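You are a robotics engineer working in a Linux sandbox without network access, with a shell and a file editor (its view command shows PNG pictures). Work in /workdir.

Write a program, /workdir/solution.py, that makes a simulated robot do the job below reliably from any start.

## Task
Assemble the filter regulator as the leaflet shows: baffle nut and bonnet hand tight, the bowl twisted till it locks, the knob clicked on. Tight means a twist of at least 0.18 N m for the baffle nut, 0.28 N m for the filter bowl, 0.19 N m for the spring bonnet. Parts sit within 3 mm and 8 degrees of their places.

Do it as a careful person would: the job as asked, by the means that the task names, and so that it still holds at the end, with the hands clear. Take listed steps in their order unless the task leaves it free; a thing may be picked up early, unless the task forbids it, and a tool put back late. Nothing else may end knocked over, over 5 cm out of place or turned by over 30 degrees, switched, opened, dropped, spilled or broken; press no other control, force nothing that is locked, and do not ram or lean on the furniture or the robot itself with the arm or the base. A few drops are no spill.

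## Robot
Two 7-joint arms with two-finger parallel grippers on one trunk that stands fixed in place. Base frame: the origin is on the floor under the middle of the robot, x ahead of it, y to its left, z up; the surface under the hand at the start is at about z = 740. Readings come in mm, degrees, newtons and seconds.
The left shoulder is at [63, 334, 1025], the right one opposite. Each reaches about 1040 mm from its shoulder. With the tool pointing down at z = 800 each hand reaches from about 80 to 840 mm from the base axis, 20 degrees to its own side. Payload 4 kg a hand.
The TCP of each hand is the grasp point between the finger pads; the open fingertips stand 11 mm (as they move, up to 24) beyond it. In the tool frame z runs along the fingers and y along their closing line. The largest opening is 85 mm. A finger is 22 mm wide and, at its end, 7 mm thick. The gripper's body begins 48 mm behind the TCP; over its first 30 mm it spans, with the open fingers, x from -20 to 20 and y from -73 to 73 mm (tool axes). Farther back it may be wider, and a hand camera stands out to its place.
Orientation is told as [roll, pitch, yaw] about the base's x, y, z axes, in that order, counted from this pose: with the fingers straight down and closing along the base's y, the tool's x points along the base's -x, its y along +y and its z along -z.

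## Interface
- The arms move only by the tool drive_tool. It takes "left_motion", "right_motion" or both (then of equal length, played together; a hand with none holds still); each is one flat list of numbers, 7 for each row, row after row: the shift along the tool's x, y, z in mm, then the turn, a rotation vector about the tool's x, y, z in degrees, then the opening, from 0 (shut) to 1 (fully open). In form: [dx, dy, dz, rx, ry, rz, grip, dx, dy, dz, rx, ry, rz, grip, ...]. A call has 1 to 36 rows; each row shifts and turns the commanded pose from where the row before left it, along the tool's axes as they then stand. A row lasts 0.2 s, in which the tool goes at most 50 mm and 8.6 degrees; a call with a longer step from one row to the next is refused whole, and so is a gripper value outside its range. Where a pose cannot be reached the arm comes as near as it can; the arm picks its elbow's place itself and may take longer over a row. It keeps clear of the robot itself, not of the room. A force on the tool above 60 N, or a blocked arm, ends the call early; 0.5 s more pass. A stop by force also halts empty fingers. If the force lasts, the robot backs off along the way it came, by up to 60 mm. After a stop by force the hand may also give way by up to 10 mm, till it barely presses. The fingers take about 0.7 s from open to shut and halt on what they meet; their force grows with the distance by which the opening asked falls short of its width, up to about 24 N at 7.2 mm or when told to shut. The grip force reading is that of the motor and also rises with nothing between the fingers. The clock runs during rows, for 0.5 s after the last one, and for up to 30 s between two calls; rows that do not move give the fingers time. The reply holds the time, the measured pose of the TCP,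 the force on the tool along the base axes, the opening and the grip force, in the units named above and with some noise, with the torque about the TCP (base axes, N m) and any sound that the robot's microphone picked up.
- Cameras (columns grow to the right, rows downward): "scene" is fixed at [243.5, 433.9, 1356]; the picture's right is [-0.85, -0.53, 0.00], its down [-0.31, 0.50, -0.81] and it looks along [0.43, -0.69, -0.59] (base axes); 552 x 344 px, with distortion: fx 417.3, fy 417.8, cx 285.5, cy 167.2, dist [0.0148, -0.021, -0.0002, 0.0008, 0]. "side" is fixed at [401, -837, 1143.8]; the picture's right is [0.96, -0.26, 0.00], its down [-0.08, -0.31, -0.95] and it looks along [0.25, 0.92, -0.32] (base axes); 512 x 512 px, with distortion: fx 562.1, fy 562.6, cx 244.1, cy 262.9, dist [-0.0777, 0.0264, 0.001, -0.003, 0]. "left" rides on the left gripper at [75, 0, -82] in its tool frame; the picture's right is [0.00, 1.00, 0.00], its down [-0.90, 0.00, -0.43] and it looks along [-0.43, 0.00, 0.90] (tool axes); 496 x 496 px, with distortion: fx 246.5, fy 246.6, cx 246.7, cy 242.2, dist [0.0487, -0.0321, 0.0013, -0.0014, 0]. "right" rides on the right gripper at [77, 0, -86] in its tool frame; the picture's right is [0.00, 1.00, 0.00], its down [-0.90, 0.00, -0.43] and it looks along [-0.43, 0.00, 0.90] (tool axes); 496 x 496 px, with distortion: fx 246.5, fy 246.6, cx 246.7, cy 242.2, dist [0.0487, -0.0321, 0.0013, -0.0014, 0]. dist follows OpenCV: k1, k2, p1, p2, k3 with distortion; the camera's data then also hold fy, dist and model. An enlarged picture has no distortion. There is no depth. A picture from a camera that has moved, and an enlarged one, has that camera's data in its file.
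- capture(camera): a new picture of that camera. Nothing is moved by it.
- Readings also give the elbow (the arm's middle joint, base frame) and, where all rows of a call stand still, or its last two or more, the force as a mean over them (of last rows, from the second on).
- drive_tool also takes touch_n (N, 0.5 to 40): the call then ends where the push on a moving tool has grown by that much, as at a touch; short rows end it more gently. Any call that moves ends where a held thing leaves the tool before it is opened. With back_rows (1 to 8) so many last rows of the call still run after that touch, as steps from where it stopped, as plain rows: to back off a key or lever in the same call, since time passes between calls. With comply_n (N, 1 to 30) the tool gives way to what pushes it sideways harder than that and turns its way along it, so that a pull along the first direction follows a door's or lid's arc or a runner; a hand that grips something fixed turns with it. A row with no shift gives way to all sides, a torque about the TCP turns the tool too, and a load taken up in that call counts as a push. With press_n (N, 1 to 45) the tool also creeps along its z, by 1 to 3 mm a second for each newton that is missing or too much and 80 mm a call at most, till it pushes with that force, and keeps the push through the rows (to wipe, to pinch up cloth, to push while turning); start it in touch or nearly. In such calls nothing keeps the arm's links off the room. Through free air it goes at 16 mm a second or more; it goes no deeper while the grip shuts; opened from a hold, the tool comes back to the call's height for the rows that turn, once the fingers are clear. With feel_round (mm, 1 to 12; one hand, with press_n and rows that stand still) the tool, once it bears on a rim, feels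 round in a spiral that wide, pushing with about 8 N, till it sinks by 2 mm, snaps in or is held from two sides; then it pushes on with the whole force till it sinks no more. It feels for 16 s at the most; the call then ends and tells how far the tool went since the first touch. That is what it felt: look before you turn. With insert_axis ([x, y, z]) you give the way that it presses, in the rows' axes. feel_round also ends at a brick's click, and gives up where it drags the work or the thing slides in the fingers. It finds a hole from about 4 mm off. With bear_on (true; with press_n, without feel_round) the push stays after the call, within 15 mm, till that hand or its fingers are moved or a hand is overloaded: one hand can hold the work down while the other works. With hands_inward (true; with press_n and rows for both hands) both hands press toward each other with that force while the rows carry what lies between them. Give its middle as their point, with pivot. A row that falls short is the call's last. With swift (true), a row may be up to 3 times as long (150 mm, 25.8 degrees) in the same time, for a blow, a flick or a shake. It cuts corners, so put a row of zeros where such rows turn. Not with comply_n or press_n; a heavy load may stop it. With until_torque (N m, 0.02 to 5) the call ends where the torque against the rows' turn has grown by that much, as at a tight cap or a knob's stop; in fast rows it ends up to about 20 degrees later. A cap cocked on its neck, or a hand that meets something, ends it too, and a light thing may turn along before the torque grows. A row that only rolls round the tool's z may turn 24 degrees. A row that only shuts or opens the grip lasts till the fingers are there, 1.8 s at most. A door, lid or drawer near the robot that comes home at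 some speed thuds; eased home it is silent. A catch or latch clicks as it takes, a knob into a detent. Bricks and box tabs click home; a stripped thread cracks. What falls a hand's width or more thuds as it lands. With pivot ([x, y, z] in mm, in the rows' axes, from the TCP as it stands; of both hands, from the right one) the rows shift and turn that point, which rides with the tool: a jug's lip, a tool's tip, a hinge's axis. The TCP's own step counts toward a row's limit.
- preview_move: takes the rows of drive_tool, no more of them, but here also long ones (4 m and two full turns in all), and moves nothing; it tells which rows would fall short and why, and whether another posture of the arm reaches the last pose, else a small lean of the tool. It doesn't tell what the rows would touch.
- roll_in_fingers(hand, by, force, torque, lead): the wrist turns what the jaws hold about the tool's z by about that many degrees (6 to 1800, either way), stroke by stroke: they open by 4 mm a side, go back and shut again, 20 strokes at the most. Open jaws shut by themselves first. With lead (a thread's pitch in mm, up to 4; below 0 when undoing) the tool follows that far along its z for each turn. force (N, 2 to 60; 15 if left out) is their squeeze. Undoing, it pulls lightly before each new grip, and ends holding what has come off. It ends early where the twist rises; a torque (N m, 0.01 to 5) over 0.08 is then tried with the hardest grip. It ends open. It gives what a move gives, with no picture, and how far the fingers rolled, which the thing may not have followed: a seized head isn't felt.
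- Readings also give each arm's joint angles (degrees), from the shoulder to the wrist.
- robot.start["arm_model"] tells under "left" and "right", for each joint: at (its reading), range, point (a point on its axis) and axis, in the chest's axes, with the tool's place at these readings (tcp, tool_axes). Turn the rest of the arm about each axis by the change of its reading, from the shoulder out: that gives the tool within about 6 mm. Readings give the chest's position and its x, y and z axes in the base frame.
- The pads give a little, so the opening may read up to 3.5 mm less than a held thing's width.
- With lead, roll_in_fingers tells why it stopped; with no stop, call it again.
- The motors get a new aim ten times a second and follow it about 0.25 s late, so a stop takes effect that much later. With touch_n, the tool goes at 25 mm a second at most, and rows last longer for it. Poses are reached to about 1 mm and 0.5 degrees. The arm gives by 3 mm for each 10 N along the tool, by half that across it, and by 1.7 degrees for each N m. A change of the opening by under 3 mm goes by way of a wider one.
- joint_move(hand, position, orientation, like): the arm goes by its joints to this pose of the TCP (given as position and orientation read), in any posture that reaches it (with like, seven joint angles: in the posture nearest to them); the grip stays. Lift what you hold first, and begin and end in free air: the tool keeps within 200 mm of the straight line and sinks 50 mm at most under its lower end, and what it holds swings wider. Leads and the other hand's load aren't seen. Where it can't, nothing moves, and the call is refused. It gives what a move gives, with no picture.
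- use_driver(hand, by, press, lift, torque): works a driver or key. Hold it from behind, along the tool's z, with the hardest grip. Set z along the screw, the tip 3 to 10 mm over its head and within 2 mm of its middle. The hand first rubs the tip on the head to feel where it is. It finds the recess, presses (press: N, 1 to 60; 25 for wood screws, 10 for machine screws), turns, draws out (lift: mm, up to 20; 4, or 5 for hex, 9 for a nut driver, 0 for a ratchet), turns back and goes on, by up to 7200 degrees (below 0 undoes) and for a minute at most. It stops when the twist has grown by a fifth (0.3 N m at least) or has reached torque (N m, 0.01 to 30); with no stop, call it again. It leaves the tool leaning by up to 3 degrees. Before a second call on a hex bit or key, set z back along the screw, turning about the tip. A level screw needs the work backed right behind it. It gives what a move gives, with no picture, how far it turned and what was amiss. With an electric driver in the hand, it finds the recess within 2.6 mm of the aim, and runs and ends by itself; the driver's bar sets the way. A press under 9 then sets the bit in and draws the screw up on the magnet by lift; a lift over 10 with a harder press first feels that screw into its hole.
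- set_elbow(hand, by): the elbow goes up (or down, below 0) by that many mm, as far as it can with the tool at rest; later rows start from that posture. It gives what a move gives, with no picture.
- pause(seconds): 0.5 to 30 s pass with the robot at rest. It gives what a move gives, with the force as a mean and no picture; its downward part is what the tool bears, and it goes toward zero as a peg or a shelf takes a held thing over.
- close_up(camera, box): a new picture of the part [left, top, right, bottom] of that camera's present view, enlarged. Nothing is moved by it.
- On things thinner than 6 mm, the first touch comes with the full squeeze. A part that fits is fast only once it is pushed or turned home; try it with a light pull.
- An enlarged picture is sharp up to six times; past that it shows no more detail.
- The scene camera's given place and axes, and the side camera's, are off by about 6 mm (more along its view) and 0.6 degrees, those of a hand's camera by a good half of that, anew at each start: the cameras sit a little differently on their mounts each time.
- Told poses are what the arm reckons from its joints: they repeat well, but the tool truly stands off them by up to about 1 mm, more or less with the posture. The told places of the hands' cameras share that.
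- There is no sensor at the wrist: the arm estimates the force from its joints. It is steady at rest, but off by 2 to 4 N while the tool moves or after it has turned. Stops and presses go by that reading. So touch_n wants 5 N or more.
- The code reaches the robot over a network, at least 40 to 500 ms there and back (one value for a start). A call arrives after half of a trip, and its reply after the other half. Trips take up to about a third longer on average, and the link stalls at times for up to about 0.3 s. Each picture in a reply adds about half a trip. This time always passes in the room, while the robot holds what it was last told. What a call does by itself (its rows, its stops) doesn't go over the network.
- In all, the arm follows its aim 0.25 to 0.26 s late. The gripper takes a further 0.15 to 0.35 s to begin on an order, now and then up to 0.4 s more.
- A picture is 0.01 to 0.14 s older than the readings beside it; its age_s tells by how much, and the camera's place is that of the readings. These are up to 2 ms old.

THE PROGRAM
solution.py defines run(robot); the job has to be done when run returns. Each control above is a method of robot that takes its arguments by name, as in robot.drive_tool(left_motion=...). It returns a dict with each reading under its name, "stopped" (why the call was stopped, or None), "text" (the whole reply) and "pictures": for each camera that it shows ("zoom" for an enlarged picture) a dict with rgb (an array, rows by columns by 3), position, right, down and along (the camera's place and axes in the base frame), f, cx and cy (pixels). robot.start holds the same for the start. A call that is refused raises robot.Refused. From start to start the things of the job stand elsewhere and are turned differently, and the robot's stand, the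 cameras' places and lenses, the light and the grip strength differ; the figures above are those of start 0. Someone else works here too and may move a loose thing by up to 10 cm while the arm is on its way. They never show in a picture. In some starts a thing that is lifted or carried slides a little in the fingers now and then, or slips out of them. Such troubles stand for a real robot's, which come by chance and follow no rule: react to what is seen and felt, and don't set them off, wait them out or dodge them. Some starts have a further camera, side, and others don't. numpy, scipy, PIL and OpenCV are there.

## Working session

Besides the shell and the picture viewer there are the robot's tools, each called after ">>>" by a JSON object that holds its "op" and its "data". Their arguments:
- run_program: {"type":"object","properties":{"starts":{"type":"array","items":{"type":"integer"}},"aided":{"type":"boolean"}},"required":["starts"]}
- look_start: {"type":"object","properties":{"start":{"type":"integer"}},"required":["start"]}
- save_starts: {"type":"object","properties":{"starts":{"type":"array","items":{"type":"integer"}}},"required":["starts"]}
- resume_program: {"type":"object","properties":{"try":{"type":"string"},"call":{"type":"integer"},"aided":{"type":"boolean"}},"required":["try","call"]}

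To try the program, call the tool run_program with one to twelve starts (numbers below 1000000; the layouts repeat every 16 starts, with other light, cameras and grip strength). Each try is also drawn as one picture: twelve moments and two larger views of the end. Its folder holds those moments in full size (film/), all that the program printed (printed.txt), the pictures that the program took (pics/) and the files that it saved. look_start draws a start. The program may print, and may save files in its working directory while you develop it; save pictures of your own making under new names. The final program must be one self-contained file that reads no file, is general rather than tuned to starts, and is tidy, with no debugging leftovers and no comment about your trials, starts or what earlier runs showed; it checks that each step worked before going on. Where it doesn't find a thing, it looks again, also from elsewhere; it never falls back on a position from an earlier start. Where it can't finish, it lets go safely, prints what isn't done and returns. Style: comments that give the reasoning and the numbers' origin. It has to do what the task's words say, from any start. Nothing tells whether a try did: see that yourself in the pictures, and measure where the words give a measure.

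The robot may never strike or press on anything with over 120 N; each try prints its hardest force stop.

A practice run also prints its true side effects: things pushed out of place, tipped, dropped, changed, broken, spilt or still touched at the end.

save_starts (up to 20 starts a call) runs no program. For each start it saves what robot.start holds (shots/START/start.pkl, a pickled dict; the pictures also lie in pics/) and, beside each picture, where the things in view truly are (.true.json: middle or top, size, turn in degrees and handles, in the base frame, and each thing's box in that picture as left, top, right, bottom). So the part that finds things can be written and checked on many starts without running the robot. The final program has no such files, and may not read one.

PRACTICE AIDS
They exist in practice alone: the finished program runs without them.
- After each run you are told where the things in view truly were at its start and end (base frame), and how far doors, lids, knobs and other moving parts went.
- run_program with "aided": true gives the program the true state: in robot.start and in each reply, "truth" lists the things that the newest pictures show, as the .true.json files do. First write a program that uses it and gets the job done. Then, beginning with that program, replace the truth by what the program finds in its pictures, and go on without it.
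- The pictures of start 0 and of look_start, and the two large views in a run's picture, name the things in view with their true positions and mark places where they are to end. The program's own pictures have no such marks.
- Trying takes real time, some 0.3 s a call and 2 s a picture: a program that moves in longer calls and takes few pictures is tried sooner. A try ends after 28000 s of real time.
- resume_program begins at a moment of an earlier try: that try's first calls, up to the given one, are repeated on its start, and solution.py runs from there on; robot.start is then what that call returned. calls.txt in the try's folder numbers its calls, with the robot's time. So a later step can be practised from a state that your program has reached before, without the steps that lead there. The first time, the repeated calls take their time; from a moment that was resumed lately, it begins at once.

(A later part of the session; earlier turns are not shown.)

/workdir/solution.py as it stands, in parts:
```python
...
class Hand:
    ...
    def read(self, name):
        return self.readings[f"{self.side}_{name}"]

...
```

```bash
cd /workdir && cat src/7_job.py
```

```text
# ---------------------------------------------------------------- the job

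# From the first places the two cameras together see the whole bench; the others look behind tall things.
LOOKOUTS = [(630, 170, 1030), (540, 260, 1030), (680, 300, 1000), (560, 130, 960)]
PATIENCE = 14  # mishaps before giving up


class Job:
    def __init__(self, robot):
        readings = dict(robot.start)
        self.hands = [Hand(robot, side, readings) for side in ("left", "right")]
        self.bench = Bench()
        self.todo = list(PARTS)  # a twisted part stays on this list till it is tight
        self.grips = []  # those of the present move
        self.site = None  # where the head is to stand
        self.offered = None  # a part that was taken over the head, but has not been seen in its socket yet

    # ---- looking

    def survey(self):
        """Find the head and every loose part, from other places too if something that is needed doesn't show."""
        loads = [hand.load.standing for hand in self.hands if hand.load]
        wanted = [part for part in (HEAD, *self.todo) if part not in (*self.bench.fitted, *loads, self.offered)]
        for hand in self.hands:
            if hand.contorted:
                hand.park()
        for x, y, z in LOOKOUTS:
            for hand in sorted(self.hands, key=lambda hand: hand.sign * hand.aim.p[1]):  # the inner one makes way
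                hand.opening = hand.opening if hand.load else 85.0
                hand.fly(hand.within_reach(upright([x, hand.sign * y, z], 0)))
            for hand in self.hands:
                if not hand.calibrated and not hand.load:
                    hand.find_own_fingers()
            self.bench.survey({hand: hand.look_at_bench() for hand in self.hands}, wanted)
            if all(self.bench.knows(part) for part in wanted):
                return

    def take_turn(self, hand):
        """The other hand gets out of the way."""
        for other in self.hands:
            if other is not hand:
                other.park()

    def level_camera(self, hand):
        """Find the camera's tilt on its mount, which puts the head elsewhere as the hand sinks toward it.

        Half a degree would shift the stud's tip by half the nut's play. The head also gives the bench's height.
        """
        self.take_turn(hand)
        head, views = self.bench.places[HEAD], []
        high = hand.within_reach(upright(head.p + 250 * Z, 0))
        for goal in (high, high.moved(-110 * Z)):
            hand.move(goal)
            views.append(hand.close_up(head.out(HEAD.skin), 12))
        head, mount = self.bench.confirm(hand, HEAD, views[1]), hand.mount
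        for _ in range(2):
            fits = [self.bench.measure(hand, HEAD, head, view, reach=(4, 4, 3), yaws=(-1.5, -0.7, 0, 0.7, 1.5))
                    for view in views]
            if min(quality for _, quality in fits) < 1.6 * FOUND:
                del self.bench.places[HEAD]
                raise Mishap("the head is not where it was")
            (far, _), (head, _) = fits
            travel = views[1].tool.p - views[0].tool.p
            tilt = np.degrees(np.cross(unit(travel + far.p - head.p), unit(travel)))
            mount = Pose(R=turn(tilt @ hand.pose.R)) * mount  # about the fingers, whose place in the picture is known
            for view in views:
                view.eye = view.tool * mount
            DEV.log("level", hand.side, tilt, head.p[2])  # DEV
        rise = (BENCH - head.p[2]) * Z
        hand.mount, hand.offset, hand.aim, hand.levelled = mount, hand.offset + rise, hand.aim.moved(rise), True

    def measure_load(self, hand, view):
        """A part never sits quite where it was aimed at, and it may have slid along the fingers since.

        One picture tells little along the line of sight, so the two are tried apart. The pads keep it centred.
        """
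        part, guess = hand.load, view.tool * hand.held
        aside = self.bench.measure(hand, part, guess, view, reach=(3, 0.3, 0), axes=view.tool.R, tilt=1)
        slid = self.bench.measure(hand, part, guess.moved(-2 * Z), view, reach=(0, 0.3, 8), axes=view.tool.R, tilt=1)
        pose, quality = slid if slid[1] > 1.1 * aside[1] else aside
        if quality < 0.8 * FOUND:  # the fingers hide much of it
            raise Mishap(f"the {part.name} does not show where the fingers should hold it")
        hand.held = view.tool.inverse() * pose

    # ---- moving things

    def close_on(self, hand, part, tool):
        """Sink round the part to that pose of the tool and grip it."""
        hand.move(tool.at_height(hand.aim.p[2]))
        if hand.move(tool, step=5, touch_n=8):
            raise Mishap(f"the fingers met something beside the {part.name}")
        hand.grip(part)

    def pick(self, part, grip):
        """Look once more from just above, in case the part was moved meanwhile; then take it and lift it."""
        hand, self.grips = grip.hand, [grip]
        self.take_turn(hand)
        hand.opening = spread(part)
        hand.fly(grip.tool.moved((part.height - part.tip + 15) * Z))
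        place = self.bench.confirm(hand, part)
        self.close_on(hand, part, gripping(part, place, grip.tool.R, grip.along))
        hand.load, hand.held = part, hand.pose.inverse() * place
        hand.held.p[1] = 0  # the fingers have centred it
        del self.bench.places[part]
        hand.shift(12 * Z, step=6)

    def carry(self, hand, goal):
        """Take the load to that pose of the tool, 15 mm over whatever comes within 20 mm of it or the gripper."""
        path = [hand.aim] + hand.between(hand.aim.at_height(goal.p[2]), goal, 15)
        points = np.vstack([hull(hand.width), hand.held.out(hand.load.skin)])
        columns, heights = columns_of(self.bench.things(hand.load)), []
        for pose in path:
            P = pose.at_height(0).out(points)[:, None]
            near = across(P[..., :2] - columns[:, :2]) < columns[:, 2] + 20
            heights.append(np.max(columns[:, 3] + 15 - P[..., 2], where=near, initial=BENCH + 15 - P[..., 2].min()))
        # Rising begins two steps early and sinking ends as late, since the arm cuts corners.
        hand.move(*[pose.at_height(z) for pose, z in zip(path, maximum_filter1d(heights, 5))], goal, step=22)

    def put_down(self, hand, place):
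        """Stand the load at that place, feeling for the bench."""
        part, goal = hand.load, place * hand.held.inverse()
        self.carry(hand, goal.moved(12 * Z))
        hand.move(goal.moved(-2 * Z), step=2, touch_n=6)
        self.bench.places[part] = Pose((hand.pose * hand.held).at_height(BENCH).p, place.R)
        hand.release(12)
        hand.shift((part.height - part.tip + 10) * Z, step=15)

    def put_aside(self, hand):
        """Put the load on a free spot, level as it was taken; a fallen part gets its top toward the robot."""
        part = hand.load
        heading = -hand.yaw_of(hand.held.inverse()) if part is part.standing else 180
        place = Pose((hand.aim * hand.held).at_height(BENCH).p, turn(heading * Z))
        tool = place * hand.held.inverse()
        self.put_down(hand, place.moved(choose_spot(self.bench, self.hands, hand, part, tool, self.site, self.todo)))

    def stand_up(self, fallen):
        """Taken over its top end by a steeply leaning tool, a fallen part comes upright with half a roll."""
        place = self.bench.places[fallen]
        heading = bearing(place.R[:, 0])
        grip = min((Grip(self.bench, hand, fallen, place, heading, -STEEP) for hand in self.hands),
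                   key=lambda grip: grip.cost)
        if abs(heading) < 155 or grip.cost == np.inf or grip.gap < 3:  # toward the robot the bench is free
            return self.shift_part(fallen)
        DEV.log("shift steep", fallen.name, grip.hand.side, "gap", grip.gap)  # DEV
        self.pick(fallen, grip)
        grip.hand.load, grip.hand.held = fallen.standing, grip.hand.held * fallen.frame
        self.put_aside(grip.hand)

    def shift_part(self, part, goal=None, depth=0):
        """Move the head to its goal, or a part to a better spot; if it is hemmed in, its neighbour goes first."""
        grip = best_grip(self.bench, self.hands, part, self.bench.places[part], LEANS, goal)
        if grip is None:
            raise Mishap(f"the {part.name} is out of reach")
        if grip.gap < 2 and grip.nearest is not HEAD and grip.nearest in self.bench.places and depth < 2:
            return self.shift_part(grip.nearest, depth=depth + 1)
        if grip.gap < -1:
            raise Mishap(f"the fingers have no room round the {part.name}")
        DEV.log("shift", part.name, grip.hand.side, "lean", grip.lean, "gap", grip.gap)  # DEV
        self.pick(part, grip)
        if goal:
            self.put_down(grip.hand, goal)
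        else:
            self.put_aside(grip.hand)

    # ---- assembling

    def socket_view(self, hand, part, pose):
        """A close-up of a part at that pose and of the head round its socket, so that the camera's errors cancel."""
        rim = self.bench.on_head(part, TOP).out(circle(28, 0, 6)[0])
        return hand.close_up(np.vstack([pose.out(part.skin), rim]), 6)

    def line_up(self, hand, part):
        view = self.socket_view(hand, part, hand.pose * hand.held)
        self.measure_load(hand, view)
        self.bench.confirm(hand, HEAD, view)

    def lower(self, hand, part, height, gain=1.0, **options):
        """Take the load's foot to that height over its socket; gain is the share of the sideways error mended."""
        error = self.bench.on_head(part, height).p - (hand.pose * hand.held).p
        DEV.log("error", error)  # DEV
        return hand.shift(error * [gain, gain, 1], **options)

    def foot_height(self, hand):
        return (hand.pose * hand.held).p[2] - BENCH

    def push_home(self, hand, part):
        """Lower the load slowly, so that the chamfers can guide it, to where it is let go. False if it catches."""
        bears = part.twist or part.rest == part.seat  # the others drop the last bit
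        # The force reading may end the first push early. The arm gives by 4 mm before the knob's catch takes.
        for push, beyond in ((6, 3 * bool(bears)), (part.snap or 6, 8 * bool(part.snap))):
            self.lower(hand, part, part.rest - beyond, 0.3, step=1.5, touch_n=push)
            if hand.clicked if part.snap else self.foot_height(hand) < part.rest + 1:
                break
        DEV.log("foot at", self.foot_height(hand), "snap" * hand.clicked)  # DEV
        return hand.clicked or self.foot_height(hand) < part.rest + 2

    def insert(self, hand, part):
        """Take the load from above its socket into it. False if it does not go in."""
        self.line_up(hand, part)
        if self.foot_height(hand) > part.mouth + 14:
            self.lower(hand, part, part.clear + 4)
            if self.lower(hand, part, part.mouth + 7, 0.5, step=5, touch_n=6):
                return False
            self.line_up(hand, part)
        for gap in (5, 3.5, 2):  # the joints stick by some tenths of a mm, so the aim is mended while they move
            self.lower(hand, part, part.mouth + gap, 0.6)
        if self.push_home(hand, part):
            return True
        # It bears on a rim: feel round for the opening, with three rows that stand still and keep the grip shut.
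        hand.call("drive_tool", **{f"{hand.side}_motion": [0.0] * 21}, press_n=5, feel_round=3)
        hand.aim = hand.pose
        if self.foot_height(hand) < part.mouth - 3:  # it is in, and may have drawn the head along
            drawn = (hand.pose * hand.held).at_height(BENCH).p - self.bench.on_head(part, 0).at_height(BENCH).p
            self.bench.places[HEAD] = self.bench.places[HEAD].moved(drawn)
        return self.push_home(hand, part)

    def set_on(self, part, grip):
        """Take a part from the bench into its socket, and see that it sits there."""
        hand = grip.hand
        self.pick(part, grip)
        # The part is round, so the tool may come at any yaw: the one that best clears the other socket's stack.
        others = Bench()
        others.failed = self.bench.failed
        others.places = {other: pose for other, pose in self.bench.things().items()
                         if other is not HEAD and (other in self.bench.places or other.socket != part.socket)}
        self.grips.append(best_grip(others, [hand], part, self.bench.on_head(part, part.rest)))
        R = self.grips[-1].tool.R
        self.offered = part
        self.carry(hand, Pose(self.bench.on_head(part, part.clear + 10).p - R @ hand.held.p, R))
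        for _ in range(2):
            if self.insert(hand, part):
                break
            self.lower(hand, part, max(self.foot_height(hand), part.mouth) + 7, 0, step=5)
        else:
            raise Mishap(f"the {part.name} does not go on")
        hand.release(min(8, 0.7 * part.grip))  # the poppet's fingers have little room in the boss
        hand.shift((part.height - part.tip + 15) * Z, step=10)
        hand.set_opening(spread(part) + 10)
        self.accept(hand, part)

    def inspect(self, hand, part):
        """Look at a part in its socket. Returns its pose, after checking that it is down as far as it should be."""
        self.bench.fitted.pop(part, None)
        self.offered = part
        low, high = part.seat, part.rest if part.twist else part.seat
        guess = self.bench.on_head(part, high)
        view = self.socket_view(hand, part, guess)
        self.bench.confirm(hand, HEAD, view, [(part.shape, guess)])
        fits = [self.bench.measure(hand, part, self.bench.on_head(part, z), view, reach=(3, 3, 0)) for z in {low, high}]
        pose, quality = max(fits, key=lambda found: found[1])
        # The picture puts it on a line of sight; where that line passes the socket's axis tells its height.
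        sight, off = pose.out(0.7 * part.height * Z) - view.eye.p, pose.p - self.bench.on_head(part, 0).p
        off -= sight * (off[:2] @ sight[:2]) / (sight[:2] @ sight[:2])
        DEV.log("inspect", off)  # DEV
        if quality < FOUND or across(off) > 2.5 or not low - 4 < off[2] < high + 4:  # its play alone makes 2 mm
            raise Mishap(f"the {part.name} does not show in its place on the head")
        self.bench.fitted[part], self.offered = np.clip(off[2], low, high), None
        return self.bench.on_head(part, self.bench.fitted[part])

    def accept(self, hand, part):
        """Check a part that was let go. Resting on its catch, the knob looks as if on, so unheard it gets a push."""
        place, over = self.inspect(hand, part), hand.aim
        if part.snap and not hand.clicked:
            hand.set_opening(0)
            hand.move(Pose(place.out((part.height + tip_reach(0) - 8) * Z), over.R), step=1.5, touch_n=part.snap)
            hand.move(over)
        if not part.twist:
            self.todo.remove(part)

    def look_into_socket(self, part):
        """A part that is not on the bench may have gone into its place at a mishap; if not, it is sought anew."""
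        over = self.bench.on_head(part, max(part.rest + part.height + 45, 125)).p
        hand = max(self.hands, key=lambda hand: hand.slack(over))
        self.take_turn(hand)
        hand.fly(upright(over, 0))
        try:
            self.accept(hand, part)
        finally:
            self.offered = None

    def hold_head(self, hand, part):
        """The head stands loose and would turn along with the part."""
        self.take_turn(hand)
        hand.opening = 80.0
        hand.fly(holding(self.bench.places[HEAD], part) * Pose(-APPROACH * Z))
        hold = holding(self.bench.confirm(hand, HEAD), part)
        hand.move(hold * Pose((10 - APPROACH) * Z))
        if hand.move(hold, step=5, touch_n=10):
            raise Mishap("the holding hand met something")
        hand.grip(HEAD)

    def run_down(self, hand, part, lowest):
        """Spin the part down its thread till it resists; with the part home, the tool is at the lowest height."""
        start, wrist = hand.aim, hand.read("joint angles")[6]
        left = 360 * (start.p[2] - lowest) / part.pitch
        for _ in range(8):  # the tool creeps off as it rolls, so it is set right again after every few strokes
            reply = hand.call("roll_in_fingers", hand=hand.side, by=540, force=20,
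                              lead=float(part.pitch), torque=round(1.4 * part.twist, 2))
            left, hand.aim = left - reply["fingers rolled"], hand.pose
            hand.set_opening(max(hand.width, spread(part)))
            # The wrist may stand at the end of its range, where the yaw no longer tells which way is back.
            hand.twist(hand.sign * (wrist - hand.read("joint angles")[6]), 20)
            hand.move(start.at_height(lowest + part.pitch * max(left, 0) / 360))
            if reply["stopped"] or left < -360:
                break

    def wind(self, hand, part, stroke=48):
        """Turn on with the hardest grip, for one stroke or till the part resists firmly. Returns the twist reached.

        The torque reading drifts with the wrist's roll, by up to 0.007 N m a degree, so the same way is first gone
        with open fingers. It also scatters by 0.1, so medians are taken, and the aim is 0.25 over what is asked.
        """
        stations = np.linspace(0, stroke, 9)  # after a run-up of 6 degrees, the joint's friction leans one way in all
        idle = np.polyfit(stations, [hand.twist(by, 6) for by in np.diff(stations, prepend=-6)], 1)
        hand.twist(-stroke - 6, 18)
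        hand.twist(6, 6)
        hand.grip(part)
        firm, turned, twists, reached = part.twist + 0.25, 0, [0, 0], 0
        while turned < stroke and reached < firm:
            step = 0.5 if twists[-1] > firm else stroke / 16  # at a hard stop, each degree adds 0.25 N m
            turned += step
            twists.append(hand.twist(step, 3) - np.polyval(idle, turned))
            reached = max(reached, np.median(twists[-3:]))
            DEV.log("twist", twists[-1])  # DEV
        hand.release()
        return reached - max(0, hand.read("torque")[2] - np.polyval(idle, turned))  # what stays was not the part's

    def wind_by_skirt(self, hand):
        """Weak pads slip on the bonnet's neck at little over the twist asked; its skirt has 1.7 times the leverage.

        So far down, the gripper clears the bowl and the holding hand only while its camera is within 48 degrees of
        the side away from them. The 24 of these that lie nearest to the middle of the wrist's range are used.
        """
        at_neck, away = hand.aim, bearing(-self.bench.places[HEAD].R[:, 0])
        hand.move(upright(at_neck.p, away - 36 * hand.sign + 12))
        hand.set_opening(spread(SKIRT))
        if hand.move(gripping(SKIRT, Pose(at_neck.p).at_height(BENCH + BONNET.seat), hand.aim.R), step=5, touch_n=8):
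            raise Mishap("the fingers met something beside the bonnet")
        twist = self.wind(hand, SKIRT, 18)
        hand.move(hand.aim.at_height(at_neck.p[2]), step=10)
        hand.set_opening(spread(BONNET))
        return twist

    def tighten(self, part):
        """Start the thread or the lock, run the part down, twist it tight and see that it is on its seat."""
        head = self.bench.places[HEAD]
        worker, holder = self.hands if part.socket * head.R[1, 0] > 0 else self.hands[::-1]
        self.hold_head(holder, part)
        # Facing away from the robot, the camera sees the dark parts against the light bench.
        over = upright(self.bench.on_head(part, part.rest + part.height + 30).p, 0)
        worker.opening = spread(part) + 10
        worker.fly(over)
        place = self.inspect(worker, part)
        yaw = 200 if worker.sign > 0 else 0  # clockwise lowers the yaw, so it starts with 200 degrees to go
        worker.move(upright(over.p, yaw))
        # The nut is thin and the element below it narrower, so the fingers take it farther up their pads.
        tool = gripping(part, place.moved(-4 * Z * (part is NUT)), worker.aim.R)
        lowest = tool.p[2] - (self.bench.fitted[part] - part.seat)
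        worker.opening = spread(part)
        self.close_on(worker, part, tool)
        worker.shift(-2.5 * Z)  # the arm's give turns this into a push of 5 N, for the thread or the lugs to catch
        worker.twist(180 if part.pitch else 105, 8)  # the lock takes a quarter turn
        worker.release()
        worker.move(worker.aim.at_height(max(tool.p[2] - part.pitch / 2, lowest)))
        for _ in range(4):
            worker.move(upright(worker.aim.p, yaw - 90))
            if part.pitch:
                self.run_down(worker, part, lowest)
            twist = self.wind_by_skirt(worker) if part is BONNET else self.wind(worker, part)
            if twist > part.twist + 0.05:
                break
        else:
            raise Mishap(f"the {part.name} does not get tight")
        worker.move(worker.aim.at_height(over.p[2]), step=10)
        worker.opening = spread(part) + 10
        worker.move(over)
        stands = self.inspect(worker, part).p[2] - BENCH - part.seat
        if stands > 3.5:
            raise Mishap(f"the {part.name} is stuck {stands:.0f} mm above its seat")
        self.bench.fitted[part] = part.seat
        self.todo.remove(part)
        print(f"The {part.name} is tight: {twist:.2f} N m measured, {part.twist} asked.")
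        self.withdraw(worker, holder)

    # ---- the whole

    def withdraw(self, *hands):
        """Back out of the work. A load stays in the fingers, unless it has clicked on and would lift the head."""
        for hand in sorted(hands, key=lambda hand: hand.aim.R[2, 2]):  # an upright hand before a leaning one
            for _ in range(3):
                try:
                    if hand.aim.p[2] < BENCH + TRAVEL - 5:
                        if (hand.clicked or not hand.load) and hand.opening < hand.width:
                            hand.release(20 if hand.width > 50 else 8)
                        if hand.aim.R[2, 2] > -0.8:
                            hand.move(hand.within_reach(hand.aim * Pose(-APPROACH * Z)), step=15)
                        hand.move(hand.within_reach(hand.aim.at_height(BENCH + TRAVEL)), step=15)
                    break
                except Mishap as mishap:
                    print(f"While backing off, {mishap}.")

    def next_move(self):
        """Look, and do the one thing that is due."""
        DEV.state(self)  # DEV
        self.survey()
        for hand in self.hands:
            if hand.load:
                self.offered = None
                self.take_turn(hand)
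                return self.put_aside(hand)
        for fallen in FALLEN:
            if fallen in self.bench.places:
                return self.stand_up(fallen)
        part = self.todo[0]
        if HEAD not in self.bench.places:
            raise Mishap("the head is nowhere to be seen")
        if part not in self.bench.places and not (part.twist and part in self.bench.fitted):
            return self.look_into_socket(part)
        self.site, in_the_way = choose_site(self.bench, self.hands, self.todo)
        DEV.log("site", self.site.p, bearing(self.site.R[:, 0]), [p.name for p in in_the_way])  # DEV
        if in_the_way:
            return self.shift_part(in_the_way[0])
        if self.site is not self.bench.places[HEAD]:
            return self.shift_part(HEAD, self.site)
        for hand in self.hands:
            if not hand.levelled:
                self.level_camera(hand)
        if part in self.bench.fitted:
            return self.tighten(part)
        socket = self.bench.on_head(part, 0).p
        grip = best_grip(self.bench, [hand for hand in self.hands if hand.reaches(socket)],
                         part, self.bench.places[part])
        if grip is None or grip.gap < 2:
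            return self.shift_part(part)
        DEV.log("set on", part.name, grip.hand.side, "gap", grip.gap)  # DEV
        self.set_on(part, grip)

    def work(self):
        mishaps = 0
        for _ in range(80):  # a job takes some twenty moves
            if not self.todo or mishaps > PATIENCE:
                break
            try:
                self.grips = []
                self.next_move()
            except Mishap as mishap:
                print(f"Looking again: {mishap}.")
                DEV.log("MISHAP", str(mishap))  # DEV
                mishaps += 1
                self.bench.failed += self.grips
                self.withdraw(*self.hands)
        self.finish()

    def finish(self):
        self.withdraw(*self.hands)
        for hand in self.hands:
            try:
                if hand.load:
                    self.put_aside(hand)
                hand.opening = 85.0
                hand.park()
            except Mishap as mishap:
                print(f"The {hand.side} hand could not be parked: {mishap}.")
        print("Not done: " + ", ".join(part.name for part in self.todo) + "." if self.todo
              else "The filter regulator is assembled.")


def run(robot):
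    Job(robot).work()
```

```bash
cd /workdir && python3 -c "
import ast,sys
src=open('solution.py').read()
ast.parse(src)
import solution
print('ok', max(len(l) for l in src.splitlines()))
"; grep -n -i -E "open\(|pickle|imwrite|truth|DEV|trial|start [0-9]" solution.py | head; python3 -m pyflakes solution.py 2>/dev/null | head; cp solution.py dev/final_047.py; md5sum solution.py
```

```text
ok 120
9a17dc6a48858dc57d583d9a5ef45986  solution.py
```

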